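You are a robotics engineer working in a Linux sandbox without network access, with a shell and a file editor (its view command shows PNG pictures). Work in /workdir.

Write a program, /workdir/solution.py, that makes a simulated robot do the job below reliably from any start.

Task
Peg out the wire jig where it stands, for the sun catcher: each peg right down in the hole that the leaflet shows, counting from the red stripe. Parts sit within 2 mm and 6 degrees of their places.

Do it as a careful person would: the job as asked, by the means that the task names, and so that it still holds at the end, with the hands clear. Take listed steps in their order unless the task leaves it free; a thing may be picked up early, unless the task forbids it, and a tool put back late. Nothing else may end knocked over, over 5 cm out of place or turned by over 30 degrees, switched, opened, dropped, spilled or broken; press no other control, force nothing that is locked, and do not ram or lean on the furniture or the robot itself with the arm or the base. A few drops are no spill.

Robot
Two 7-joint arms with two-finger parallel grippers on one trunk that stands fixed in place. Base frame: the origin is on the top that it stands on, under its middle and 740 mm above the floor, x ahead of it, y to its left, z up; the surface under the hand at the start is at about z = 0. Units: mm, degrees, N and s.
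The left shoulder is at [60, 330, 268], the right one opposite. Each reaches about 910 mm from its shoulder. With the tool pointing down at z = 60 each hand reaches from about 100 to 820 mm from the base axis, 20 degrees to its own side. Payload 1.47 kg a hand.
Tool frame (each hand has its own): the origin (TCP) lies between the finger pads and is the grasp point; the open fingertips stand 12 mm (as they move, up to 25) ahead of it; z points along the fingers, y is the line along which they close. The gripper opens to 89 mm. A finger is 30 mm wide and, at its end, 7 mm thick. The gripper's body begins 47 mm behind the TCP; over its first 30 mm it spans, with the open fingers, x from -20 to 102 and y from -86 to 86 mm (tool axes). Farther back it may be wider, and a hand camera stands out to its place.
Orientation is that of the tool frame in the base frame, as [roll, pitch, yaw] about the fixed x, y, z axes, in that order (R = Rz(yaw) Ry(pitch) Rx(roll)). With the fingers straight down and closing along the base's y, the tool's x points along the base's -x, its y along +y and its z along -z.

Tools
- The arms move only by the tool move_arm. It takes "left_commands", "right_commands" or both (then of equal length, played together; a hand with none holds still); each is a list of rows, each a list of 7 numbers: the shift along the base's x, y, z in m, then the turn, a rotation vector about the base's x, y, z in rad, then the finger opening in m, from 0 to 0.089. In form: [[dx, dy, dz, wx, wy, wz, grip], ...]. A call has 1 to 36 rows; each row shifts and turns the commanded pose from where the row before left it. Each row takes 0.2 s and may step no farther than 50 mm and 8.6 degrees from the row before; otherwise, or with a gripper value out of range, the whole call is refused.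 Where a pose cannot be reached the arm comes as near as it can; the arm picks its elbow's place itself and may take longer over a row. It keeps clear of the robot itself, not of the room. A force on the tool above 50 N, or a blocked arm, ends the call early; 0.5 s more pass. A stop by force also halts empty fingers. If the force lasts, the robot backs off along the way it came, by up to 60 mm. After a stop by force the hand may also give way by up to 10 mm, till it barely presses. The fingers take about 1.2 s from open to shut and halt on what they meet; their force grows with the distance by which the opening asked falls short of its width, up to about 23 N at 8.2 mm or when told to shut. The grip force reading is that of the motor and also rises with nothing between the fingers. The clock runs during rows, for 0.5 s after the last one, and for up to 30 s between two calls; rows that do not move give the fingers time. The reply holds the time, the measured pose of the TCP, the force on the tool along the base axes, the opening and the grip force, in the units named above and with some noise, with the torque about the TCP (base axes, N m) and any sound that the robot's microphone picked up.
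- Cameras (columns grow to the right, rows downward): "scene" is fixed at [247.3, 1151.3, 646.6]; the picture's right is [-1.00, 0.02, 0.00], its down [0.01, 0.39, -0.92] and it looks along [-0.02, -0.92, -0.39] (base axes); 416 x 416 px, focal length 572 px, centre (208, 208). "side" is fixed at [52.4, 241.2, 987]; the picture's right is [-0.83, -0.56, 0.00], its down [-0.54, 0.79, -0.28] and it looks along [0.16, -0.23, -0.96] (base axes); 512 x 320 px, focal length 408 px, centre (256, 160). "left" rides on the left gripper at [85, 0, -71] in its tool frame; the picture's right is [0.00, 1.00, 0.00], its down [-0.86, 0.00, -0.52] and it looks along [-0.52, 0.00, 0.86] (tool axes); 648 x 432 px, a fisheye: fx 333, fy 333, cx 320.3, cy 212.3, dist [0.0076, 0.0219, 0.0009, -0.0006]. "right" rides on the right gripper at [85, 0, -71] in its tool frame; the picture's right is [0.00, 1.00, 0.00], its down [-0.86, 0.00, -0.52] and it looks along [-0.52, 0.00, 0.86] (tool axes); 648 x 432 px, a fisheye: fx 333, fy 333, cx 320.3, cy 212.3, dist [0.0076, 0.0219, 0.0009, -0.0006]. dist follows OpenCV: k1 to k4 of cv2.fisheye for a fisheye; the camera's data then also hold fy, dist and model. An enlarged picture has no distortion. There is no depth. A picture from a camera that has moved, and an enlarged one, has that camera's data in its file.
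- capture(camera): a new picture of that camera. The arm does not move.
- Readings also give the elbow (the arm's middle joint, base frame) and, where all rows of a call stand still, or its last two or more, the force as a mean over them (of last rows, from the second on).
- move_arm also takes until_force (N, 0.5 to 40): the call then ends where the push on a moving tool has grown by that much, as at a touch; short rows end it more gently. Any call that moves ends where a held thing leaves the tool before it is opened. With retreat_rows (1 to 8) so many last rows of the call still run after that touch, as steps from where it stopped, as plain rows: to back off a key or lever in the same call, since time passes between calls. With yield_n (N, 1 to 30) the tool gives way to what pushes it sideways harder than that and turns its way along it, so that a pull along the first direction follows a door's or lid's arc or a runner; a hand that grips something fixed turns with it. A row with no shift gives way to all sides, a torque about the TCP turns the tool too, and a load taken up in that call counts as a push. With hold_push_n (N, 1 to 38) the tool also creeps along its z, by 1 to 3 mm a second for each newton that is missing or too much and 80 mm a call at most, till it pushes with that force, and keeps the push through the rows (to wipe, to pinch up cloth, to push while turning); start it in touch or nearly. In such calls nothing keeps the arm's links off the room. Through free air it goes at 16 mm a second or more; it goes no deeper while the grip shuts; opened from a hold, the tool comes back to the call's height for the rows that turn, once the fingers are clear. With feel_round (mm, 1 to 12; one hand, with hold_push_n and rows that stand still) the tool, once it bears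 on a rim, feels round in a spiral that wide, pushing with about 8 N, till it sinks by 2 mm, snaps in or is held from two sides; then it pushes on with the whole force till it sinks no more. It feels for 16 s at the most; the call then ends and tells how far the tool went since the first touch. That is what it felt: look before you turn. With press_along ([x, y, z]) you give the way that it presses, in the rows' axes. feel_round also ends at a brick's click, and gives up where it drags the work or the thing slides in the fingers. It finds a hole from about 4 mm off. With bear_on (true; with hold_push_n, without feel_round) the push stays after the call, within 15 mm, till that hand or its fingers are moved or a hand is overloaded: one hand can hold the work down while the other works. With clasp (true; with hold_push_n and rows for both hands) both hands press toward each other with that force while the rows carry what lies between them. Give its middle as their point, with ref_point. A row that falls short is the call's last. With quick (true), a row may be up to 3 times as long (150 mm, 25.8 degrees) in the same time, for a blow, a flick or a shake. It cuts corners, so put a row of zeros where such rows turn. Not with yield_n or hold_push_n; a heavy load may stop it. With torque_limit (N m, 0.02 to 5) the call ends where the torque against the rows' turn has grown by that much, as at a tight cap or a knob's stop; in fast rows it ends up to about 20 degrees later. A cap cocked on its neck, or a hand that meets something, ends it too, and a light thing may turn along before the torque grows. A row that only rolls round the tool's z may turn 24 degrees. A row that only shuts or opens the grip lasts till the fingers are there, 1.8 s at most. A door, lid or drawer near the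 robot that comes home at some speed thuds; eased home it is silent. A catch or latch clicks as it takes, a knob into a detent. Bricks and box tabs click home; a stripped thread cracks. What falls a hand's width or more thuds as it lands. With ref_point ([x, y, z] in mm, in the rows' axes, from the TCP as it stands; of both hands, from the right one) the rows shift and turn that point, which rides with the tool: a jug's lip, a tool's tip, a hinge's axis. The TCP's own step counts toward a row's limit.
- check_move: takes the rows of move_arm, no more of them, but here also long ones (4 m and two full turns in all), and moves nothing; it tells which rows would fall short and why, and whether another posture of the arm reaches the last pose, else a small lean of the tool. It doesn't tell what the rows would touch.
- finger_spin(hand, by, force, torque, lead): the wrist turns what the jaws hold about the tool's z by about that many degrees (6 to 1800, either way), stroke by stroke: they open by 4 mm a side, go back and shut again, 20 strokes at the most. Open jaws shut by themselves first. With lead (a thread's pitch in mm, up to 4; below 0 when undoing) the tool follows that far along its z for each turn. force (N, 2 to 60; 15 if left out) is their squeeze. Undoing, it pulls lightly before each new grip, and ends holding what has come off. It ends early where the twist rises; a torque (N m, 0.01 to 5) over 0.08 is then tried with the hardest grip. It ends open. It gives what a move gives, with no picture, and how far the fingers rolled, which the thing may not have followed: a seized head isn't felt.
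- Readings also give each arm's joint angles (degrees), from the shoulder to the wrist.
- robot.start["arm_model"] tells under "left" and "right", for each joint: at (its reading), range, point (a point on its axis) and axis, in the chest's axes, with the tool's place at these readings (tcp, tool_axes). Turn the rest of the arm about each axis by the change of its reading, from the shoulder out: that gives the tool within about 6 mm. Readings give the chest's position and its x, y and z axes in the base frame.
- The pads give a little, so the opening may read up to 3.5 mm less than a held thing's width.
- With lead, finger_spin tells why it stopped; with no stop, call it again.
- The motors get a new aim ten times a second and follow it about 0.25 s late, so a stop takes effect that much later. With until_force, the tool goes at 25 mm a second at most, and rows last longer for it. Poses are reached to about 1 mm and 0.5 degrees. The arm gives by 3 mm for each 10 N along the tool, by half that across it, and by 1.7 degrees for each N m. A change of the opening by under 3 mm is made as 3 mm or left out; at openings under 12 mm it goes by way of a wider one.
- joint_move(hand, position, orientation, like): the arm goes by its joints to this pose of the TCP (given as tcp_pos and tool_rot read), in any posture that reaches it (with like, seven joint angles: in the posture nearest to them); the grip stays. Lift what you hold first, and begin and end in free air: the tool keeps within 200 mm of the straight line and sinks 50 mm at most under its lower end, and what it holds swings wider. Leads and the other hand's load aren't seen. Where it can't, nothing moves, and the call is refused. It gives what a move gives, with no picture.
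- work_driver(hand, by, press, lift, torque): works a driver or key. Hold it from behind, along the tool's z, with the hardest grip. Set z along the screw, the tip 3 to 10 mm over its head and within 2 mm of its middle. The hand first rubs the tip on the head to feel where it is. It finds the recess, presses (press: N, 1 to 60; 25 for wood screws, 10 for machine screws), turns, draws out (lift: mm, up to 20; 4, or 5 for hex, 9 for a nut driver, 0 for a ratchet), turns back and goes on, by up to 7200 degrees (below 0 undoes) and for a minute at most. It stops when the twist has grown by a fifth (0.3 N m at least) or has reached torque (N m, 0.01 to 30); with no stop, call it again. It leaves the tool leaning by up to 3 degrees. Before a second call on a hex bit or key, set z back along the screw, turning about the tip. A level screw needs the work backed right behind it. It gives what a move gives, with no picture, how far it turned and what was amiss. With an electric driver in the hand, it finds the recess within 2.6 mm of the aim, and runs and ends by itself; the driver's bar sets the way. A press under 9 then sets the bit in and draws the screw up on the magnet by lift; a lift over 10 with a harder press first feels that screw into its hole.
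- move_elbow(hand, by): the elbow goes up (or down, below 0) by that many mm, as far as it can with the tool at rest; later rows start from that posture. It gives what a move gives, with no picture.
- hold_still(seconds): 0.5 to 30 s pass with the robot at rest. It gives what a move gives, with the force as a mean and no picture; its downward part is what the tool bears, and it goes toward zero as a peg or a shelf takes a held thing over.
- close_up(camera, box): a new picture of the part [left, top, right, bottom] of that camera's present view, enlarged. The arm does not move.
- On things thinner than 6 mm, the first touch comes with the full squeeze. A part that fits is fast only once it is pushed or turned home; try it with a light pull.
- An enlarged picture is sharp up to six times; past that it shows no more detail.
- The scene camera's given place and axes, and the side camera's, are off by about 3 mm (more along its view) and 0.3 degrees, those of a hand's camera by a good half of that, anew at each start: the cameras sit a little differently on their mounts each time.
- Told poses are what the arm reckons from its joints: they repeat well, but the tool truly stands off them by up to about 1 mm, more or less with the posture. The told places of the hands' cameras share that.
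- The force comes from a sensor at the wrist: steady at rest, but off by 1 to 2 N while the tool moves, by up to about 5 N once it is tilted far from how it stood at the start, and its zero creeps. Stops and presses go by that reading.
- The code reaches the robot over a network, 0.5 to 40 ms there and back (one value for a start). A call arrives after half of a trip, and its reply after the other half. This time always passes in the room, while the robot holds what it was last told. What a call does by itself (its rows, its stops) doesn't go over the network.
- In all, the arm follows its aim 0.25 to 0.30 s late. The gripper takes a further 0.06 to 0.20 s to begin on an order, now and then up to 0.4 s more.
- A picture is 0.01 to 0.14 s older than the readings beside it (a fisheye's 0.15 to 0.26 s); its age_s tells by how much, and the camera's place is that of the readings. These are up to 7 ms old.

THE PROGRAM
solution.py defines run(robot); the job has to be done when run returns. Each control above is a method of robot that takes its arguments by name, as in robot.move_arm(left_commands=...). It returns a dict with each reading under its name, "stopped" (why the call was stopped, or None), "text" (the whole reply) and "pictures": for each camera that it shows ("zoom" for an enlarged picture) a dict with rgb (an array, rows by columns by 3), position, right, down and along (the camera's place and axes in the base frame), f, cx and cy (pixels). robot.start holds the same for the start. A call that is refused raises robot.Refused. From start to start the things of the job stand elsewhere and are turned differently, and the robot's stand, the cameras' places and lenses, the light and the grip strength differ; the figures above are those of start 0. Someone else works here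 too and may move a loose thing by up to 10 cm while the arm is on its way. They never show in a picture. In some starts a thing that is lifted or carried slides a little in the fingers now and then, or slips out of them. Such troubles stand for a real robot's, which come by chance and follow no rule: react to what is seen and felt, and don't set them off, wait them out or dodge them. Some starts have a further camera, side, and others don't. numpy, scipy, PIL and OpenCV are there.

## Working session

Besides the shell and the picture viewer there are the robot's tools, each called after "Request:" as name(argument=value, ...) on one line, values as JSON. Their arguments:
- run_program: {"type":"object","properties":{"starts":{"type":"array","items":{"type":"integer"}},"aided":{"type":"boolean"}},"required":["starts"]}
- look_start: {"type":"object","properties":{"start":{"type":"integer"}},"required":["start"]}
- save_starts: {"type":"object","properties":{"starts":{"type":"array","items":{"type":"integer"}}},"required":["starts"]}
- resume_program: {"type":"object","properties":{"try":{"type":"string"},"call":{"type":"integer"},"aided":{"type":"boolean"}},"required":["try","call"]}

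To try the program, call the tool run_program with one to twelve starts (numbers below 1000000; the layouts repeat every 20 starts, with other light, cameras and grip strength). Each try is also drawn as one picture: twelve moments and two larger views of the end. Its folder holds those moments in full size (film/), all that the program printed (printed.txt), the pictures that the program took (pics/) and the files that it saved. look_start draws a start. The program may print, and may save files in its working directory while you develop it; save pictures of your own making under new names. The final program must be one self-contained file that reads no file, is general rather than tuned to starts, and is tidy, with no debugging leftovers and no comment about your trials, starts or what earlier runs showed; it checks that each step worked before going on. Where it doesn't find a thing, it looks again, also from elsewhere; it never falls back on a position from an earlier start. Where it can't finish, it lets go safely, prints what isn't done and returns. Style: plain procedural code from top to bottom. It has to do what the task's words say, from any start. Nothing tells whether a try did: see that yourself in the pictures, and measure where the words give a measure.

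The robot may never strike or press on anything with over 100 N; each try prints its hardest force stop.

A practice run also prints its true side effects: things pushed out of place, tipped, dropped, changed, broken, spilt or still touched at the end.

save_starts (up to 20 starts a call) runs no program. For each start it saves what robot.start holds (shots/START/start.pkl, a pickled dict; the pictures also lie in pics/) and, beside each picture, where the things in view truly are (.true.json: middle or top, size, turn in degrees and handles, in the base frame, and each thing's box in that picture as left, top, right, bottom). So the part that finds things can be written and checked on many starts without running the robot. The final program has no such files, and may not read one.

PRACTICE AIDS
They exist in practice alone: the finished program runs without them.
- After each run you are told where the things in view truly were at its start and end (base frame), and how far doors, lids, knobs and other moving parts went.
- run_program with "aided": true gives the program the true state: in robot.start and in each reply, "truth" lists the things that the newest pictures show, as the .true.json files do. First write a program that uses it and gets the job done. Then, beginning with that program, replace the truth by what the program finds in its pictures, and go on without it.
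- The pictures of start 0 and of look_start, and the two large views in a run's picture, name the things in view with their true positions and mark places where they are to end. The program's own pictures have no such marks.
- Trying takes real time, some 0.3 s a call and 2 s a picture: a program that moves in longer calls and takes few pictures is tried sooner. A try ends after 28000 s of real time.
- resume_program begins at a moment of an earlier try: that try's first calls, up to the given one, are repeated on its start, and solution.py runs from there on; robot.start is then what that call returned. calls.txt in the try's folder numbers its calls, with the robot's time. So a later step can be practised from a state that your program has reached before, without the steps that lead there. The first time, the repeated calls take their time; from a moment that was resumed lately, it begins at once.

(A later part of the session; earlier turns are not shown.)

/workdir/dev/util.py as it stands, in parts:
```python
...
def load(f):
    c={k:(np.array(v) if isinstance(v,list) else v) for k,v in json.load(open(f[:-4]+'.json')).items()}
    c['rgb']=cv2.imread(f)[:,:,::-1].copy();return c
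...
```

```bash
cd /workdir && cat dev/collect.py && cat summ.py && python summ.py | head -150
```

```text
import numpy as np, cv2, pickle
from scipy.spatial.transform import Rotation as Rot
np.set_printoptions(precision=2,suppress=True,linewidth=200)
S={}
def keep(r):
    S.update({k:v for k,v in r.items() if k!='pictures'}); return r
def pose(h):
    return np.array(S[h+'_tcp_pos'],float), Rot.from_euler('xyz',S[h+'_tool_rot'],degrees=True).as_matrix()
def frame(z,x):
    z=np.array(z,float);z/=np.linalg.norm(z);x=np.array(x,float);x-=z*(x@z);x/=np.linalg.norm(x)
    return np.column_stack([x,np.cross(z,x),z])
def down(az):
    a=np.radians(az);return frame([0,0,-1],[np.cos(a),np.sin(a),0])
G={'left':89,'right':89}
def rows_to(h,way,step=30,turn=8):
    p,R=pose(h);rows=[]
    for q,Q in way:
        q=p if q is None else np.array(q,float);Q=R if Q is None else Q
        w=Rot.from_matrix(Q@R.T).as_rotvec();d=q-p
        n=int(max(1,np.ceil(np.linalg.norm(d)/step),np.ceil(np.degrees(np.linalg.norm(w))/turn)))
        rows+=[list(d/n/1000)+list(w/n)+[G[h]/1000]]*n;p,R=q,Q
    return rows
def go(robot,h,way,grip=None,step=30,turn=8,still=0,**kw):
    if grip is not None:G[h]=grip
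    rows=rows_to(h,way,step,turn)+[[0]*6+[G[h]/1000]]*still
    for i in range(0,len(rows),36):
        r=keep(robot.move_arm(**{h+'_commands':rows[i:i+36]},**kw))
        if r['stopped']: print('STOP',r['stopped']);break
    return r
def rep(h,tag=''):
    print(tag,h,S[h+'_tcp_pos'],S[h+'_tool_rot'],S[h+'_joint angles'],'F',S[h+'_force'],'w',S[h+'_gripper_width'],S[h+'_gripper_force'])
def chk(robot,h,way):
    t=robot.check_move(**{h+'_commands':rows_to(h,way,200,45)})['text'];print('   chk',h,t);return t
from scipy.optimize import least_squares
def fk(h,q):
    m=S['arm_model'][h];R=np.eye(3);t=np.zeros(3);pts=[]
    for a,p,ax,v in zip(m['at'],m['point'],m['axis'],q):
        p=np.array(p);pts.append(R@p+t);ax=np.array(ax)/np.linalg.norm(ax)
        Q=cv2.Rodrigues(ax*np.radians(v-a))[0];t=t+R@(p-Q@p);R=R@Q
    c=np.array(S['chest position'])
    return R@m['tcp']+t+c,R@np.array(m['tool_axes']).T,np.array(pts)+c
def ik(h,p,R):
    sg=1 if h=='right' else -1;sh=np.array(S['arm_model'][h]['point'][0])
    w=np.array(p)-R[:,2]*200-sh;phi=sg*np.degrees(np.arctan2(w[1],w[0]));az=sg*np.degrees(np.arctan2(R[1,0]+R[1,2]*0,R[0,0]))
    flat=R[2,2]>-0.7
    seed=[phi,-20,165,90,90,-150] if flat else [phi,0,140,0,40,(phi-az+180)%360-180]
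    def f(v):
        a,B,_=fk(h,np.insert(v,2,0));return np.r_[a-p,200*Rot.from_matrix(B@R.T).as_rotvec()]
    r=least_squares(f,seed);return np.insert(r.x,2,0),r.cost
def jm(robot,h,p,R):
    q,c=ik(h,np.array(p,float),R);t0=S['t']
    try:
        r=keep(robot.joint_move(hand=h,position=[float(v) for v in p],orientation=[float(v) for v in Rot.from_matrix(R).as_euler('xyz',degrees=True)],like=[float(v) for v in q]))
        print('jm',h,p,'want',q.round(0),round(c,2),'got',S[h+'_joint angles'],S[h+'_tcp_pos'],'el',S[h+'_elbow'],'dt %.1f'%(S['t']-t0),r['stopped'],[k for k in r if not k.startswith(('left','right','chest','text','truth','pictures','t','stopped'))])
    except robot.Refused as e: print('REFUSED',h,p,q.round(0),e)
import json
def swing(robot,h,p,R):
    q,c=ik(h,np.array(p,float),R)
    try: keep(robot.joint_move(hand=h,position=[float(v) for v in p],orientation=[float(v) for v in Rot.from_matrix(R).as_euler('xyz',degrees=True)],like=[float(v) for v in q]))
    except robot.Refused: print('refused',h,p,q);go(robot,h,[(p,R)])
    if S['stopped']: print('STOP',S['stopped'])
def zoom(robot,h,P,half=45):
    p,R=pose(h);o=p+R@[85,0,-71];C=R@np.array([[0,1,0],[-.8555,0,-.518],[-.518,0,.8555]]).T
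    x=C.T@(np.array(P)-o);r=np.hypot(x[0],x[1]);th=np.arctan2(r,x[2]);u=np.array([320.3,212.3])+333*th*x[:2]/max(r,1e-9);k=333*half/np.linalg.norm(x)
    return robot.close_up(camera=h,box=[int(max(0,u[0]-k)),int(max(0,u[1]-k)),int(min(648,u[0]+k)),int(min(432,u[1]+k))])
LOG=[]
def snap(tag,h,r,**kw):
    pic=list(r['pictures'].values())[0]
    LOG.append(dict(tag=tag,hand=h,pic={k:(cv2.imencode('.png',v)[1] if k=='rgb' else v) for k,v in pic.items()},truth=r['truth'],pose=pose(h),q=S[h+'_joint angles'],w=S[h+'_gripper_width'],**kw))
def run(robot):
    keep(robot.start)
    T=robot.start['truth'];J=np.array([t for t in T if t['name']=='wire jig'][0]['centre'],float)
    Lf=[t for t in T if 'leaflet' in t['name']][0]
    SG={'right':1,'left':-1}
    def azi(h,p,j7):
        phi=np.degrees(np.arctan2(SG[h]*p[1]+330,p[0]-60));return SG[h]*(phi-j7)
    def park(h):
        p=[390,-SG[h]*400,200];m=(pose(h)[0]+p)/2;go(robot,h,[(m,down(azi(h,m,-65))),(p,down(azi(h,p,0)))],step=40,grip=40);swing(robot,h,p,down(azi(h,p,0)));G[h]=89
    def to(h,p,az):
        if abs(S[h+'_joint angles'][6])<20:
            m=(pose(h)[0]+p)/2;m[0]=min(m[0],290);go(robot,h,[(m,down(azi(h,m,-65)))],step=40)
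        go(robot,h,[(p,down(az))],step=40)
        if abs(S[h+'_joint angles'][2])>10: swing(robot,h,p,down(az))
        keep(robot.hold_still(seconds=0.5))
    park('left')
    to('right',[230,-40,250],180);snap('lookout','right',robot.capture(camera='right'))
    pegs=[t for t in T if 'peg' in t['name']]
    def hand(c): return min(SG,key=lambda h:abs(np.hypot(c[0]-60,c[1]+SG[h]*330)-410))
    for h in ('right','left'):
        s=SG[h]
        for k,j7 in enumerate((-130,-10,110)):
            p=[J[0],J[1],150]
            if k==0: to(h,p,azi(h,p,j7))
            else: swing(robot,h,p,down(azi(h,p,j7)));keep(robot.hold_still(seconds=0.5))
            snap('calib',h,robot.capture(camera=h))
            if J[0]==230: snap('calibzoom',h,zoom(robot,h,[J[0],J[1],27],85))
        swing(robot,h,p,down(azi(h,p,-130)))
        p=[J[0]-45,J[1]+s*70,250];to(h,p,180);snap('survey',h,robot.capture(camera=h))
        if 1:
            y=np.radians(Lf['yaw']);ex=np.array([np.cos(y),np.sin(y),0]);ey=np.array([-np.sin(y),np.cos(y),0])
            P=np.array([*Lf['centre'][:2],0])-96.5*ey+135*ex+60*(ey*.454+np.array([0,0,.891]))
            if hand(P-[60,0,0])==h:
                to(h,[P[0]-60,P[1],220],180 if h=='left' else min(180,azi(h,P-[60,0,0],-160)));snap('leaf',h,zoom(robot,h,P,90))
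        for t in pegs:
            c=np.array(t['centre'],float)
            if hand(c)!=h: continue
            for k,j7 in enumerate((-140,-70)):
                p=[c[0],c[1],105]
                if k==0: to(h,p,azi(h,p,j7))
                else: swing(robot,h,p,down(azi(h,p,j7)));keep(robot.hold_still(seconds=0.5))
                snap('peg',h,zoom(robot,h,c,38),peg=t)
        go(robot,h,[([*pose(h)[0][:2],160],None)])
        park(h)
    pickle.dump(LOG,open('data.pkl','wb'))
import json,glob,pickle
for s in range(20):
    th={}
    for f in glob.glob(f'shots/{s}/pics/*.true.json'):
        for t in json.load(open(f))['things']:
            th[(t['name'],tuple(t['centre']))]=t
    st=pickle.load(open(f'shots/{s}/start.pkl','rb'))
    print('==',s,list(st['pictures']),st['left_tcp_pos'],st['right_tcp_pos'],st['left_tool_rot'],st['right_tool_rot'],st['chest position'])
    for k in sorted(th):
        t=th[k]
        if 'peg' in k[0] or 'jig' in k[0] or 'board' in k[0]:
            print('  ',t['name'],t['centre'],t['size'],t['yaw'],t['tilt'],t['foot_top_z'])
    print('   others:',[(k[0],k[1]) for k in sorted(th) if not('peg' in k[0] or 'jig' in k[0] or 'board' in k[0])])
== 0 ['scene', 'right', 'left', 'side'] [412.9, 333.5, 279.2] [390.2, -32.6, 323.4] [-180.0, 0.1, -179.9] [-180.0, 0.0, -179.9] [0.1, -0.1, 268.0]
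   green project board [280.0, -15.0, 13.0] [440.0, 200.0, 25.0] -90.0 0 [0.0, 25.0]
   jig leaflet [537.0, 26.0, 133.0] [420.0, 193.0, 265.0] -92.0 0 [0.0, 265.0]
   large blue peg [258.0, -160.0, 30.0] [24.0, 24.0, 34.0] -90.0 0 [13.0, 47.0]
   large blue peg [363.0, 158.0, 28.0] [24.0, 24.0, 34.0] 61.0 1 [11.0, 45.0]
   medium red peg [259.0, 88.0, 20.0] [18.0, 18.0, 34.0] -179.0 90 [9.0, 30.0]
   medium red peg [388.0, -185.0, 12.0] [18.0, 18.0, 34.0] -65.0 102 [-2.0, 26.0]
   small gold peg [205.0, 181.0, 28.0] [12.0, 12.0, 34.0] 132.0 0 [11.0, 45.0]
   small gold peg [211.0, -115.0, 28.0] [12.0, 12.0, 34.0] -167.0 0 [11.0, 45.0]
   small gold peg [298.0, 86.0, 28.0] [12.0, 12.0, 34.0] -71.0 0 [11.0, 45.0]
   small gold peg [327.0, -118.0, 28.0] [12.0, 12.0, 34.0] 35.0 0 [11.0, 45.0]
   wire jig [280.0, -15.0, 19.0] [154.0, 154.0, 16.0] -90.0 0 [11.0, 27.0]
   others: [('beeswax cake', (535.0, 510.0, 7.0)), ('blue thread cone', (657.0, 305.0, 38.0)), ('green thread cone', (655.0, 420.0, 38.0)), ('orange thread cone', (640.0, 363.0, 38.0)), ('ribbon reel', (630.0, 505.0, 11.0))]
== 1 ['scene', 'right', 'left', 'side'] [396.0, 239.1, 315.1] [439.3, -144.4, 355.4] [180.0, 0.0, -180.0] [-180.0, 0.0, -179.9] [-0.0, 0.1, 268.0]
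   green project board [230.0, -65.0, 13.0] [440.0, 200.0, 25.0] -90.0 0 [0.0, 25.0]
   jig leaflet [468.0, -13.0, 133.0] [420.0, 193.0, 265.0] -89.0 0 [0.0, 265.0]
   large blue peg [179.0, -175.0, 28.0] [24.0, 24.0, 34.0] 37.0 0 [11.0, 45.0]
   large blue peg [296.0, 135.0, 28.0] [24.0, 24.0, 34.0] -105.0 0 [11.0, 45.0]
   medium red peg [194.0, 118.0, 28.0] [18.0, 18.0, 34.0] -25.0 0 [11.0, 45.0]
   medium red peg [340.0, -182.0, 17.0] [18.0, 18.0, 34.0] 74.0 0 [0.0, 34.0]
   small gold peg [116.0, -152.0, 17.0] [12.0, 12.0, 34.0] -176.0 0 [0.0, 34.0]
   small gold peg [151.0, 135.0, 28.0] [12.0, 12.0, 34.0] 41.0 0 [11.0, 45.0]
   small gold peg [253.0, 80.0, 30.0] [12.0, 12.0, 34.0] -90.0 0 [13.0, 47.0]
   small gold peg [267.0, -168.0, 28.0] [12.0, 12.0, 34.0] -177.0 0 [11.0, 45.0]
   wire jig [230.0, -65.0, 19.0] [154.0, 154.0, 16.0] -90.0 0 [11.0, 27.0]
   others: [('beeswax cake', (485.0, 460.0, 7.0)), ('blue thread cone', (607.0, 255.0, 38.0)), ('green thread cone', (605.0, 370.0, 38.0)), ('orange thread cone', (590.0, 313.0, 38.0)), ('ribbon reel', (580.0, 455.0, 11.0))]
== 2 ['scene', 'right', 'left', 'side'] [397.8, 455.2, 299.9] [461.9, 27.5, 289.7] [179.9, -0.2, 179.8] [-180.0, 0.0, -179.9] [-0.0, 0.0, 267.8]
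   green project board [330.0, 85.0, 13.0] [440.0, 200.0, 25.0] -90.0 0 [0.0, 25.0]
   jig leaflet [591.0, 35.0, 133.0] [420.0, 193.0, 265.0] -90.0 0 [0.0, 265.0]
   large blue peg [310.0, -22.0, 28.0] [24.0, 24.0, 34.0] 113.0 0 [11.0, 45.0]
   large blue peg [405.0, 202.0, 28.0] [24.0, 24.0, 34.0] -170.0 0 [11.0, 45.0]
   medium red peg [281.0, 300.0, 28.0] [18.0, 18.0, 34.0] -36.0 0 [11.0, 45.0]
   medium red peg [445.0, -3.0, 17.0] [18.0, 18.0, 34.0] -13.0 0 [0.0, 34.0]
   small gold peg [237.0, 277.0, 28.0] [12.0, 12.0, 34.0] -168.0 0 [11.0, 45.0]
   small gold peg [263.0, -60.0, 30.0] [12.0, 12.0, 34.0] -90.0 0 [13.0, 47.0]
   small gold peg [353.0, -60.0, 30.0] [12.0, 12.0, 34.0] -90.0 0 [13.0, 47.0]
   small gold peg [353.0, 230.0, 30.0] [12.0, 12.0, 34.0] -90.0 0 [13.0, 47.0]
   wire jig [330.0, 85.0, 19.0] [154.0, 154.0, 16.0] -90.0 0 [11.0, 27.0]
   others: [('beeswax cake', (585.0, 610.0, 7.0)), ('blue thread cone', (707.0, 405.0, 38.0)), ('green thread cone', (705.0, 520.0, 38.0)), ('orange thread cone', (690.0, 463.0, 38.0)), ('ribbon reel', (680.0, 605.0, 11.0))]
== 3 ['scene', 'right', 'left', 'side'] [355.8, 162.6, 359.4] [361.3, -150.0, 349.9] [-179.9, 0.1, 180.0] [180.0, 0.0, -179.9] [-0.1, 0.0, 267.8]
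   green project board [330.0, -65.0, 13.0] [440.0, 200.0, 25.0] -90.0 0 [0.0, 25.0]
   jig leaflet [572.0, -135.0, 133.0] [420.0, 193.0, 265.0] -86.0 0 [0.0, 265.0]
   large blue peg [308.0, -210.0, 30.0] [24.0, 24.0, 34.0] -90.0 0 [13.0, 47.0]
   large blue peg [497.0, 152.0, 17.0] [24.0, 24.0, 34.0] 92.0 180 [0.0, 34.0]
   medium red peg [307.0, 80.0, 30.0] [18.0, 18.0, 34.0] -90.0 0 [13.0, 47.0]
   medium red peg [424.0, -235.0, 28.0] [18.0, 18.0, 34.0] -19.0 0 [11.0, 45.0]
   small gold peg [256.0, 166.0, 17.0] [12.0, 12.0, 34.0] 10.0 0 [0.0, 34.0]
   small gold peg [263.0, -210.0, 30.0] [12.0, 12.0, 34.0] -90.0 0 [13.0, 47.0]
   small gold peg [331.0, 49.0, 28.0] [12.0, 12.0, 34.0] 41.0 0 [11.0, 45.0]
   small gold peg [353.0, -210.0, 30.0] [12.0, 12.0, 34.0] -90.0 0 [13.0, 47.0]
   wire jig [330.0, -65.0, 19.0] [154.0, 154.0, 16.0] -90.0 0 [11.0, 27.0]
   others: []
== 4 ['scene', 'right', 'left', 'side'] [360.1, 153.6, 342.3] [377.4, -106.5, 353.3] [180.0, 0.1, -180.0] [180.0, 0.2, -179.9] [0.3, 0.0, 268.0]
   green project board [330.0, -15.0, 13.0] [440.0, 200.0, 25.0] -90.0 0 [0.0, 25.0]
   jig leaflet [594.0, -81.0, 133.0] [420.0, 193.0, 265.0] -87.0 0 [0.0, 265.0]
   large blue peg [308.0, -160.0, 30.0] [24.0, 24.0, 34.0] -90.0 0 [13.0, 47.0]
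   large blue peg [398.0, 130.0, 30.0] [24.0, 24.0, 34.0] -90.0 0 [13.0, 47.0]
   medium red peg [307.0, 99.0, 28.0] [18.0, 18.0, 34.0] 147.0 0 [11.0, 45.0]
   medium red peg [426.0, -232.0, 28.0] [18.0, 18.0, 34.0] -49.0 0 [11.0, 45.0]
   small gold peg [263.0, -160.0, 30.0] [12.0, 12.0, 34.0] -90.0 0 [13.0, 47.0]
   small gold peg [270.0, 101.0, 28.0] [12.0, 12.0, 34.0] 81.0 0 [11.0, 45.0]
   small gold peg [353.0, -160.0, 30.0] [12.0, 12.0, 34.0] -90.0 0 [13.0, 47.0]
   small gold peg [362.0, 95.0, 28.0] [12.0, 12.0, 34.0] -28.0 0 [11.0, 45.0]
   wire jig [330.0, -15.0, 19.0] [154.0, 154.0, 16.0] -90.0 0 [11.0, 27.0]
   others: []
== 5 ['scene', 'right', 'left', 'side'] [475.9, 461.6, 304.0] [390.4, 27.2, 320.4] [179.9, 0.0, -179.9] [180.0, 0.0, -179.9] [0.1, -0.1, 268.0]
   green project board [180.0, -15.0, 13.0] [440.0, 200.0, 25.0] -90.0 0 [0.0, 25.0]
   jig leaflet [410.0, -29.0, 133.0] [420.0, 193.0, 265.0] -89.0 0 [0.0, 265.0]
   large blue peg [158.0, -160.0, 30.0] [24.0, 24.0, 34.0] -90.0 0 [13.0, 47.0]
   large blue peg [250.0, 202.0, 28.0] [24.0, 24.0, 34.0] -109.0 0 [11.0, 45.0]
   medium red peg [145.0, 181.0, 28.0] [18.0, 18.0, 34.0] 62.0 0 [11.0, 45.0]
   medium red peg [236.0, -125.0, 28.0] [18.0, 18.0, 34.0] 168.0 0 [11.0, 45.0]
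   small gold peg [83.0, 140.0, 28.0] [12.0, 12.0, 34.0] -7.0 0 [11.0, 45.0]
   small gold peg [118.0, -179.0, 30.0] [12.0, 12.0, 34.0] 8.0 1 [13.0, 47.0]
   small gold peg [178.0, -124.0, 28.0] [12.0, 12.0, 34.0] 87.0 0 [11.0, 45.0]
   small gold peg [207.0, 159.0, 28.0] [12.0, 12.0, 34.0] 84.0 0 [11.0, 45.0]
   wire jig [180.0, -15.0, 19.0] [154.0, 154.0, 16.0] -90.0 0 [11.0, 27.0]
   others: [('beeswax cake', (435.0, 510.0, 7.0)), ('blue thread cone', (557.0, 305.0, 38.0)), ('green thread cone', (555.0, 420.0, 38.0)), ('orange thread cone', (540.0, 363.0, 38.0)), ('ribbon reel', (530.0, 505.0, 11.0))]
== 6 ['scene', 'right', 'left', 'side'] [406.2, 436.4, 351.8] [462.0, -26.6, 307.3] [180.0, 0.2, 180.0] [180.0, 0.0, -180.0] [0.1, -0.0, 268.1]
   green project board [280.0, 35.0, 13.0] [440.0, 200.0, 25.0] -90.0 0 [0.0, 25.0]
   jig leaflet [529.0, 10.0, 133.0] [420.0, 193.0, 265.0] -92.0 0 [0.0, 265.0]
   large blue peg [228.0, -73.0, 28.0] [24.0, 24.0, 34.0] -15.0 0 [11.0, 45.0]
   large blue peg [386.0, 144.0, 17.0] [24.0, 24.0, 34.0] -167.0 0 [0.0, 34.0]
   medium red peg [257.0, 180.0, 30.0] [18.0, 18.0, 34.0] -90.0 0 [13.0, 47.0]
   medium red peg [368.0, -150.0, 28.0] [18.0, 18.0, 34.0] 144.0 0 [11.0, 45.0]
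   small gold peg [182.0, 234.0, 28.0] [12.0, 12.0, 34.0] 159.0 0 [11.0, 45.0]
   small gold peg [212.0, -110.0, 30.0] [12.0, 12.0, 34.0] -90.0 0 [13.0, 47.0]
   small gold peg [306.0, -81.0, 28.0] [12.0, 12.0, 34.0] -96.0 0 [11.0, 45.0]
   small gold peg [307.0, 152.0, 28.0] [12.0, 12.0, 34.0] 171.0 0 [11.0, 45.0]
   wire jig [280.0, 35.0, 19.0] [154.0, 154.0, 16.0] -90.0 0 [11.0, 27.0]
   others: [('beeswax cake', (535.0, 560.0, 7.0)), ('blue thread cone', (657.0, 355.0, 38.0)), ('green thread cone', (655.0, 470.0, 38.0)), ('orange thread cone', (640.0, 413.0, 38.0)), ('ribbon reel', (630.0, 555.0, 11.0))]
== 7 ['scene', 'right', 'left', 'side'] [414.2, 488.7, 316.9] [503.3, -5.6, 275.6] [-179.9, 0.0, -179.9] [-179.9, 0.0, 179.9] [0.0, -0.0, 268.0]
   green project board [280.0, 35.0, 13.0] [440.0, 200.0, 25.0] -90.0 0 [0.0, 25.0]
   jig leaflet [513.0, -48.0, 133.0] [420.0, 193.0, 265.0] -90.0 0 [0.0, 265.0]
   large blue peg [258.0, -110.0, 30.0] [24.0, 24.0, 34.0] -90.0 0 [13.0, 47.0]
   large blue peg [368.0, 247.0, 28.0] [24.0, 24.0, 34.0] 138.0 0 [11.0, 45.0]
   medium red peg [282.0, 259.0, 17.0] [18.0, 18.0, 34.0] -173.0 0 [0.0, 34.0]
   medium red peg [384.0, -135.0, 17.0] [18.0, 18.0, 34.0] -73.0 0 [0.0, 34.0]
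   small gold peg [176.0, -117.0, 17.0] [12.0, 12.0, 34.0] 139.0 0 [0.0, 34.0]
   small gold peg [201.0, 261.0, 17.0] [12.0, 12.0, 34.0] -163.0 0 [0.0, 34.0]
   small gold peg [302.0, 277.0, 6.0] [12.0, 12.0, 34.0] -167.0 90 [-2.0, 14.0]
   small gold peg [303.0, -110.0, 30.0] [12.0, 12.0, 34.0] -90.0 0 [13.0, 47.0]
   wire jig [280.0, 35.0, 19.0] [154.0, 154.0, 16.0] -90.0 0 [11.0, 27.0]
   others: [('beeswax cake', (535.0, 560.0, 7.0)), ('blue thread cone', (657.0, 355.0, 38.0)), ('green thread cone', (655.0, 470.0, 38.0)), ('orange thread cone', (640.0, 413.0, 38.0)), ('ribbon reel', (630.0, 555.0, 11.0))]
== 8 ['scene', 'right', 'left', 'side'] [469.4, 426.6, 294.5] [389.1, -41.8, 305.6] [-179.9, 0.0, -180.0] [180.0, 0.0, -179.9] [-0.2, 0.1, 268.0]
   green project board [330.0, -15.0, 13.0] [440.0, 200.0, 25.0] -90.0 0 [0.0, 25.0]
   jig leaflet [592.0, -95.0, 133.0] [420.0, 193.0, 265.0] -90.0 0 [0.0, 265.0]
   large blue peg [308.0, -160.0, 30.0] [24.0, 24.0, 34.0] -90.0 0 [13.0, 47.0]
   large blue peg [411.0, 274.0, 17.0] [24.0, 24.0, 34.0] -97.0 180 [0.0, 34.0]
   medium red peg [278.0, 201.0, 28.0] [18.0, 18.0, 34.0] -75.0 0 [11.0, 45.0]
   medium red peg [469.0, -148.0, 9.0] [18.0, 18.0, 34.0] -92.0 90 [-2.0, 19.0]
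   small gold peg [237.0, -139.0, 28.0] [12.0, 12.0, 34.0] -171.0 0 [11.0, 45.0]
   small gold peg [262.0, 130.0, 30.0] [12.0, 12.0, 34.0] -90.0 0 [13.0, 47.0]
   small gold peg [337.0, 100.0, 28.0] [12.0, 12.0, 34.0] -170.0 0 [11.0, 45.0]
   small gold peg [374.0, -126.0, 28.0] [12.0, 12.0, 34.0] -77.0 0 [11.0, 45.0]
   wire jig [330.0, -15.0, 19.0] [154.0, 154.0, 16.0] -90.0 0 [11.0, 27.0]
   others: [('beeswax cake', (585.0, 510.0, 7.0)), ('blue thread cone', (707.0, 305.0, 38.0)), ('green thread cone', (705.0, 420.0, 38.0)), ('orange thread cone', (690.0, 363.0, 38.0)), ('ribbon reel', (680.0, 505.0, 11.0))]
== 9 ['scene', 'right', 'left', 'side'] [362.1, 288.1, 354.3] [503.6, -21.4, 327.6] [-180.0, 0.0, 180.0] [179.9, 0.0, 180.0] [0.1, 0.1, 268.1]
   green project board [330.0, 35.0, 13.0] [440.0, 200.0, 25.0] -90.0 0 [0.0, 25.0]
   jig leaflet [588.0, -32.0, 133.0] [420.0, 193.0, 265.0] -82.0 0 [0.0, 265.0]
   large blue peg [309.0, -76.0, 28.0] [24.0, 24.0, 34.0] -70.0 0 [11.0, 45.0]
   large blue peg [428.0, 150.0, 28.0] [24.0, 24.0, 34.0] 137.0 0 [11.0, 45.0]
   medium red peg [307.0, 180.0, 30.0] [18.0, 18.0, 34.0] -90.0 0 [13.0, 47.0]
   medium red peg [418.0, -68.0, 28.0] [18.0, 18.0, 34.0] -23.0 0 [11.0, 45.0]
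   small gold peg [220.0, 179.0, 17.0] [12.0, 12.0, 34.0] 18.0 0 [0.0, 34.0]
   small gold peg [260.0, -130.0, 30.0] [12.0, 12.0, 34.0] 75.0 3 [12.0, 47.0]
   small gold peg [348.0, -133.0, 28.0] [12.0, 12.0, 34.0] -75.0 0 [11.0, 45.0]
   small gold peg [352.0, 180.0, 30.0] [12.0, 12.0, 34.0] -90.0 0 [13.0, 47.0]
   teal project board [580.0, 240.0, 692.0] [700.0, 290.0, 23.0] -90.0 0 [680.0, 703.0]
   wire jig [330.0, 35.0, 19.0] [154.0, 154.0, 16.0] -90.0 0 [11.0, 27.0]
   others: []
== 10 ['scene', 'right', 'left', 'side'] [421.3, 192.4, 275.4] [379.9, -94.1, 351.2] [180.0, 0.2, -180.0] [-180.0, 0.0, -179.9] [0.0, 0.1, 267.9]
   green project board [230.0, -65.0, 13.0] [440.0, 200.0, 25.0] -90.0 0 [0.0, 25.0]
   jig leaflet [483.0, -54.0, 133.0] [420.0, 193.0, 265.0] -96.0 0 [0.0, 265.0]
   large blue peg [208.0, -210.0, 30.0] [24.0, 24.0, 34.0] -90.0 0 [13.0, 47.0]
   large blue peg [304.0, 131.0, 28.0] [24.0, 24.0, 34.0] 118.0 0 [11.0, 45.0]
   medium red peg [208.0, 80.0, 30.0] [18.0, 18.0, 34.0] -90.0 0 [13.0, 47.0]
   medium red peg [271.0, -172.0, 28.0] [18.0, 18.0, 34.0] -170.0 0 [11.0, 45.0]
   small gold peg [118.0, -222.0, 17.0] [12.0, 12.0, 34.0] 28.0 0 [0.0, 34.0]
   small gold peg [159.0, 159.0, 17.0] [12.0, 12.0, 34.0] 72.0 0 [0.0, 34.0]
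   small gold peg [253.0, -210.0, 30.0] [12.0, 12.0, 34.0] -90.0 0 [13.0, 47.0]
   small gold peg [253.0, 80.0, 30.0] [12.0, 12.0, 34.0] -90.0 0 [13.0, 47.0]
   wire jig [230.0, -65.0, 19.0] [154.0, 154.0, 16.0] -90.0 0 [11.0, 27.0]
   others: [('beeswax cake', (485.0, 460.0, 7.0)), ('blue thread cone', (607.0, 255.0, 38.0)), ('green thread cone', (605.0, 370.0, 38.0)), ('orange thread cone', (590.0, 313.0, 38.0)), ('ribbon reel', (580.0, 455.0, 11.0))]
== 11 ['scene', 'right', 'left', 'side'] [382.9, 82.5, 331.7] [417.6, -263.8, 350.9] [179.9, 0.0, 180.0] [180.0, 0.1, 180.0] [0.0, -0.1, 267.9]
   green project board [330.0, -115.0, 13.0] [440.0, 200.0, 25.0] -90.0 0 [0.0, 25.0]
   jig leaflet [591.0, -175.0, 133.0] [420.0, 193.0, 265.0] -97.0 0 [0.0, 265.0]
   large blue peg [308.0, -260.0, 30.0] [24.0, 24.0, 34.0] -90.0 0 [13.0, 47.0]
   large blue peg [495.0, 92.0, 17.0] [24.0, 24.0, 34.0] 146.0 180 [0.0, 34.0]
   medium red peg [283.0, -9.0, 28.0] [18.0, 18.0, 34.0] 1.0 0 [11.0, 45.0]
```

```bash
cd /workdir && python summ.py | tail -n +150 | grep -v "others\|leaflet" | cut -c1-110 ; python - <<'E'
import pickle
st=pickle.load(open('shots/0/start.pkl','rb'))
print(st.keys());print(st['text'][:3000]);print(st['arm_model'])
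print({k:v for k,v in st['pictures']['left'].items() if k!='rgb'})
E
```

```text
   medium red peg [283.0, -9.0, 28.0] [18.0, 18.0, 34.0] 1.0 0 [11.0, 45.0]
   medium red peg [398.0, -260.0, 30.0] [18.0, 18.0, 34.0] -90.0 0 [13.0, 47.0]
   small gold peg [262.0, 30.0, 30.0] [12.0, 12.0, 34.0] -90.0 0 [13.0, 47.0]
   small gold peg [263.0, -260.0, 30.0] [12.0, 12.0, 34.0] -90.0 0 [13.0, 47.0]
   small gold peg [338.0, -10.0, 17.0] [12.0, 12.0, 34.0] -179.0 90 [10.0, 24.0]
   small gold peg [352.0, -232.0, 28.0] [12.0, 12.0, 34.0] 170.0 0 [11.0, 45.0]
   wire jig [330.0, -115.0, 19.0] [154.0, 154.0, 16.0] -90.0 0 [11.0, 27.0]
== 12 ['scene', 'right', 'left', 'side'] [432.2, 375.8, 305.0] [459.1, -57.6, 252.9] [-179.8, 0.1, -179.8] [18
   green project board [330.0, -15.0, 13.0] [440.0, 200.0, 25.0] -90.0 0 [0.0, 25.0]
   large blue peg [309.0, -117.0, 23.0] [24.0, 24.0, 34.0] 1.0 90 [9.0, 37.0]
   large blue peg [440.0, 182.0, 17.0] [24.0, 24.0, 34.0] 89.0 0 [0.0, 34.0]
   medium red peg [304.0, 170.0, 28.0] [18.0, 18.0, 34.0] 95.0 0 [11.0, 45.0]
   medium red peg [439.0, -89.0, 17.0] [18.0, 18.0, 34.0] 151.0 0 [0.0, 34.0]
   small gold peg [226.0, 181.0, 17.0] [12.0, 12.0, 34.0] 140.0 0 [0.0, 34.0]
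   small gold peg [262.0, -160.0, 30.0] [12.0, 12.0, 34.0] -90.0 0 [13.0, 47.0]
   small gold peg [352.0, -160.0, 30.0] [12.0, 12.0, 34.0] -90.0 0 [13.0, 47.0]
   small gold peg [352.0, 130.0, 30.0] [12.0, 12.0, 34.0] -90.0 0 [13.0, 47.0]
   wire jig [330.0, -15.0, 19.0] [154.0, 154.0, 16.0] -90.0 0 [11.0, 27.0]
== 13 ['scene', 'right', 'left', 'side'] [424.5, 438.8, 276.7] [386.1, -66.3, 321.5] [-180.0, 0.0, -179.9] [18
   green project board [230.0, -15.0, 13.0] [440.0, 200.0, 25.0] -90.0 0 [0.0, 25.0]
   large blue peg [208.0, -160.0, 30.0] [24.0, 24.0, 34.0] -90.0 0 [13.0, 47.0]
   large blue peg [314.0, 201.0, 28.0] [24.0, 24.0, 34.0] -55.0 0 [11.0, 45.0]
   medium red peg [188.0, 89.0, 28.0] [18.0, 18.0, 34.0] 38.0 0 [11.0, 45.0]
   medium red peg [339.0, -166.0, 17.0] [18.0, 18.0, 34.0] 106.0 0 [0.0, 34.0]
   small gold peg [131.0, -136.0, 28.0] [12.0, 12.0, 34.0] -30.0 0 [11.0, 45.0]
   small gold peg [147.0, 178.0, 28.0] [12.0, 12.0, 34.0] 83.0 0 [11.0, 45.0]
   small gold peg [235.0, -125.0, 28.0] [12.0, 12.0, 34.0] 98.0 0 [11.0, 45.0]
   small gold peg [270.0, 86.0, 28.0] [12.0, 12.0, 34.0] -79.0 0 [11.0, 45.0]
   wire jig [230.0, -15.0, 19.0] [154.0, 154.0, 16.0] -90.0 0 [11.0, 27.0]
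== 14 ['scene', 'right', 'left', 'side'] [368.0, 507.4, 360.4] [457.5, 68.5, 252.4] [180.0, 0.0, -179.9] [180.
   green project board [330.0, 85.0, 13.0] [440.0, 200.0, 25.0] -90.0 0 [0.0, 25.0]
   large blue peg [308.0, -60.0, 30.0] [24.0, 24.0, 34.0] -90.0 0 [13.0, 47.0]
   large blue peg [436.0, 227.0, 17.0] [24.0, 24.0, 34.0] 117.0 0 [0.0, 34.0]
   medium red peg [289.0, 309.0, 17.0] [18.0, 18.0, 34.0] -163.0 0 [0.0, 34.0]
   medium red peg [444.0, -53.0, 17.0] [18.0, 18.0, 34.0] -17.0 0 [0.0, 34.0]
   small gold peg [238.0, 285.0, 28.0] [12.0, 12.0, 34.0] -116.0 0 [11.0, 45.0]
   small gold peg [243.0, -80.0, 30.0] [12.0, 12.0, 34.0] 167.0 3 [12.0, 47.0]
   small gold peg [331.0, -22.0, 28.0] [12.0, 12.0, 34.0] -142.0 0 [11.0, 45.0]
   small gold peg [392.0, 192.0, 28.0] [12.0, 12.0, 34.0] 89.0 0 [11.0, 45.0]
   wire jig [330.0, 85.0, 19.0] [154.0, 154.0, 16.0] -90.0 0 [11.0, 27.0]
== 15 ['scene', 'right', 'left', 'side'] [415.3, 390.1, 279.7] [462.8, -3.2, 306.2] [179.9, 0.0, -180.0] [180.
   green project board [330.0, 35.0, 13.0] [440.0, 200.0, 25.0] -90.0 0 [0.0, 25.0]
   large blue peg [308.0, -110.0, 30.0] [24.0, 24.0, 34.0] -90.0 0 [13.0, 47.0]
   large blue peg [412.0, 230.0, 28.0] [24.0, 24.0, 34.0] 22.0 0 [11.0, 45.0]
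   medium red peg [294.0, 150.0, 28.0] [18.0, 18.0, 34.0] 88.0 0 [11.0, 45.0]
   medium red peg [379.0, -145.0, 28.0] [18.0, 18.0, 34.0] -80.0 0 [11.0, 45.0]
   small gold peg [216.0, -107.0, 17.0] [12.0, 12.0, 34.0] -169.0 0 [0.0, 34.0]
   small gold peg [217.0, 237.0, 17.0] [12.0, 12.0, 34.0] 18.0 0 [0.0, 34.0]
   small gold peg [339.0, 149.0, 28.0] [12.0, 12.0, 34.0] 93.0 0 [11.0, 45.0]
   small gold peg [353.0, -110.0, 30.0] [12.0, 12.0, 34.0] -90.0 0 [13.0, 47.0]
   wire jig [330.0, 35.0, 19.0] [154.0, 154.0, 16.0] -90.0 0 [11.0, 27.0]
== 16 ['scene', 'right', 'left', 'side'] [512.1, 400.2, 259.2] [382.4, -80.9, 334.4] [-180.0, 0.0, -179.9] [18
   green project board [280.0, -15.0, 13.0] [440.0, 200.0, 25.0] -90.0 0 [0.0, 25.0]
   large blue peg [258.0, -160.0, 30.0] [24.0, 24.0, 34.0] -90.0 0 [13.0, 47.0]
   large blue peg [349.0, 198.0, 28.0] [24.0, 24.0, 34.0] -123.0 0 [11.0, 45.0]
   medium red peg [257.0, 104.0, 28.0] [18.0, 18.0, 34.0] -135.0 0 [11.0, 45.0]
   medium red peg [348.0, -160.0, 30.0] [18.0, 18.0, 34.0] -90.0 0 [13.0, 47.0]
   small gold peg [166.0, 197.0, 17.0] [12.0, 12.0, 34.0] -110.0 0 [0.0, 34.0]
   small gold peg [213.0, -160.0, 30.0] [12.0, 12.0, 34.0] -90.0 0 [13.0, 47.0]
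   small gold peg [292.0, 194.0, 28.0] [12.0, 12.0, 34.0] -60.0 0 [11.0, 45.0]
   small gold peg [303.0, -160.0, 30.0] [12.0, 12.0, 34.0] -90.0 0 [13.0, 47.0]
   wire jig [280.0, -15.0, 19.0] [154.0, 154.0, 16.0] -90.0 0 [11.0, 27.0]
== 17 ['scene', 'right', 'left', 'side'] [410.4, 316.5, 250.3] [462.9, -8.4, 289.1] [180.0, 0.0, 180.0] [-179.
   green project board [230.0, -15.0, 13.0] [440.0, 200.0, 25.0] -90.0 0 [0.0, 25.0]
   large blue peg [207.0, -160.0, 30.0] [24.0, 24.0, 34.0] -90.0 0 [13.0, 47.0]
   large blue peg [336.0, 184.0, 17.0] [24.0, 24.0, 34.0] 89.0 0 [0.0, 34.0]
   medium red peg [187.0, 161.0, 28.0] [18.0, 18.0, 34.0] -146.0 0 [11.0, 45.0]
   medium red peg [306.0, -205.0, 28.0] [18.0, 18.0, 34.0] 44.0 0 [11.0, 45.0]
   small gold peg [118.0, -175.0, 17.0] [12.0, 12.0, 34.0] -67.0 0 [0.0, 34.0]
   small gold peg [125.0, 157.0, 17.0] [12.0, 12.0, 34.0] 136.0 0 [0.0, 34.0]
   small gold peg [247.0, 97.0, 28.0] [12.0, 12.0, 34.0] 113.0 0 [11.0, 45.0]
   small gold peg [253.0, -160.0, 30.0] [12.0, 12.0, 34.0] -90.0 0 [13.0, 47.0]
   wire jig [230.0, -15.0, 19.0] [154.0, 154.0, 16.0] -90.0 0 [11.0, 27.0]
== 18 ['scene', 'right', 'left', 'side'] [425.0, 182.5, 276.8] [407.8, -218.1, 308.9] [-179.8, 0.0, -179.9] [1
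   green project board [330.0, -115.0, 13.0] [440.0, 200.0, 25.0] -90.0 0 [0.0, 25.0]
   large blue peg [308.0, -260.0, 30.0] [24.0, 24.0, 34.0] -90.0 0 [13.0, 47.0]
   large blue peg [398.0, 82.0, 28.0] [24.0, 24.0, 34.0] 68.0 0 [11.0, 45.0]
   medium red peg [300.0, 101.0, 28.0] [18.0, 18.0, 34.0] 118.0 0 [11.0, 45.0]
   medium red peg [398.0, -260.0, 30.0] [18.0, 18.0, 34.0] -90.0 0 [13.0, 47.0]
   small gold peg [221.0, -242.0, 17.0] [12.0, 12.0, 34.0] 103.0 0 [0.0, 34.0]
   small gold peg [255.0, 53.0, 28.0] [12.0, 12.0, 34.0] 6.0 0 [11.0, 45.0]
   small gold peg [353.0, -260.0, 30.0] [12.0, 12.0, 34.0] -90.0 0 [13.0, 47.0]
   small gold peg [353.0, 50.0, 30.0] [12.0, 12.0, 34.0] 151.0 1 [13.0, 47.0]
   wire jig [330.0, -115.0, 19.0] [154.0, 154.0, 16.0] -90.0 0 [11.0, 27.0]
== 19 ['scene', 'right', 'left', 'side'] [396.5, 239.2, 353.2] [370.9, -124.1, 344.5] [180.0, 0.0, -179.9] [18
   green project board [330.0, -65.0, 13.0] [440.0, 200.0, 25.0] -90.0 0 [0.0, 25.0]
   large blue peg [308.0, -210.0, 30.0] [24.0, 24.0, 34.0] -90.0 0 [13.0, 47.0]
   large blue peg [428.0, 44.0, 28.0] [24.0, 24.0, 34.0] 165.0 0 [11.0, 45.0]
   medium red peg [296.0, 151.0, 28.0] [18.0, 18.0, 34.0] -141.0 0 [11.0, 45.0]
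   medium red peg [437.0, -193.0, 17.0] [18.0, 18.0, 34.0] 48.0 0 [0.0, 34.0]
   small gold peg [230.0, 168.0, 17.0] [12.0, 12.0, 34.0] 39.0 0 [0.0, 34.0]
   small gold peg [239.0, -208.0, 30.0] [12.0, 12.0, 34.0] -168.0 1 [13.0, 47.0]
   small gold peg [353.0, -210.0, 30.0] [12.0, 12.0, 34.0] -90.0 0 [13.0, 47.0]
   small gold peg [364.0, 43.0, 28.0] [12.0, 12.0, 34.0] 39.0 0 [11.0, 45.0]
   wire jig [330.0, -65.0, 19.0] [154.0, 154.0, 16.0] -90.0 0 [11.0, 27.0]
dict_keys(['stopped', 'text', 't', 'left_tcp_pos', 'left_tool_rot', 'left_force', 'left_moment', 'left_gripper_width', 'left_gripper_force', 'left_joint angles', 'left_elbow', 'right_tcp_pos', 'right_tool_rot', 'right_force', 'right_moment', 'right_gripper_width', 'right_gripper_force', 'right_joint angles', 'right_elbow', 'chest position', 'chest axes', 'pictures', 'arm_model'])
t: 0.0
left_tcp_pos: [412.9, 333.5, 279.2]
left_tool_rot: [-180.0, 0.1, -179.9]
left_force: [0.0, 0.0, 0.0]
left_moment: [0.0, 0.0, 0.0]
left_gripper_width: 88.9
left_gripper_force: 0.1
left_joint angles: [58.4, -38.3, -45.8, 130.7, -27.0, 79.4, -155.1]
left_elbow: [12.0, 480.1, 521.0]
right_tcp_pos: [390.2, -32.6, 323.4]
right_tool_rot: [-180.0, 0.0, -179.9]
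right_force: [0.0, 0.0, 0.0]
right_moment: [0.0, 0.0, 0.0]
right_gripper_width: 88.9
right_gripper_force: 0.1
right_joint angles: [36.7, -6.9, 5.0, 108.8, 0.6, 78.0, -138.6]
right_elbow: [71.1, -315.9, 564.9]
chest position: [0.1, -0.1, 268.0]
chest axes: [[1.0, 0.0004, 0.0], [-0.0004, 1.0, 0.0], [0.0, 0.0, 1.0]]
{'left': {'at': [58.41, -38.34, -45.77, 130.66, -26.96, 79.42, -155.12], 'range': [[-175.0, 175.0], [-116.0, 118.0], [-175.0, 175.0], [-3.0, 181.0], [-175.0, 175.0], [-95.0, 178.0], [-175.0, 175.0]], 'point': [[60.0, 330.0, 0.0], [60.0, 330.0, 0.0], [-35.2, 484.8, 229.8], [11.9, 480.1, 252.6], [343.6, 365.1, 257.9], [343.6, 365.1, 257.9], [412.7, 333.2, 161.0]], 'axis': [[0.0, 0.0, -1.0], [0.8518, 0.5239, 0.0], [0.325, -0.5284, -0.7843], [0.2997, 0.8441, -0.4446], [-0.8922, 0.413, 0.1828], [0.4203, 0.9074, 0.0013], [-0.0013, -0.0009, 1.0]], 'slides': [False, False, False, False, False, False, False], 'tcp': [412.9, 333.4, 11.2], 'tool_axes': [[-1.0, -0.0005, -0.0013], [-0.0005, 1.0, 0.0009], [0.0013, 0.0009, -1.0]]}, 'right': {'at': [36.67, -6.89, 4.98, 108.82, 0.61, 78.03, -138.56], 'range': [[-175.0, 175.0], [-116.0, 118.0], [-175.0, 175.0], [-3.0, 181.0], [-175.0, 175.0], [-95.0, 178.0], [-175.0, 175.0]], 'point': [[60.0, -330.0, 0.0], [60.0, -330.0, 0.0], [31.8, -351.0, 290.9], [70.7, -316.3, 297.2], [333.2, -83.1, 302.1], [333.2, -83.1, 302.1], [390.2, -32.8, 205.1]], 'axis': [[0.0, 0.0, 1.0], [-0.5973, 0.8021, 0.0], [-0.0963, -0.0717, 0.9928], [-0.6641, 0.7476, -0.0104], [0.7329, 0.6481, -0.2071], [-0.6625, 0.7491, -0.0001], [0.0002, 0.0001, -1.0]], 'slides': [False, False, False, False, False, False, False], 'tcp': [390.2, -32.7, 55.3], 'tool_axes': [[-1.0, -0.0008, -0.0002], [-0.0008, 1.0, 0.0001], [0.0002, 0.0001, -1.0]]}}
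{'position': array([327.7, 333.4, 349.3]), 'right': array([-0.0015,  1.    , -0.    ]), 'down': array([0.8548, 0.0012, 0.5189]), 'along': array([ 5.189e-01,  7.000e-04, -8.548e-01]), 'f': 333.0, 'cx': 320.3, 'cy': 212.3, 'fy': 333.0, 'dist': array([ 0.0076,  0.0219,  0.0009, -0.0006]), 'model': 'fisheye', 'age_s': 0.198}
```

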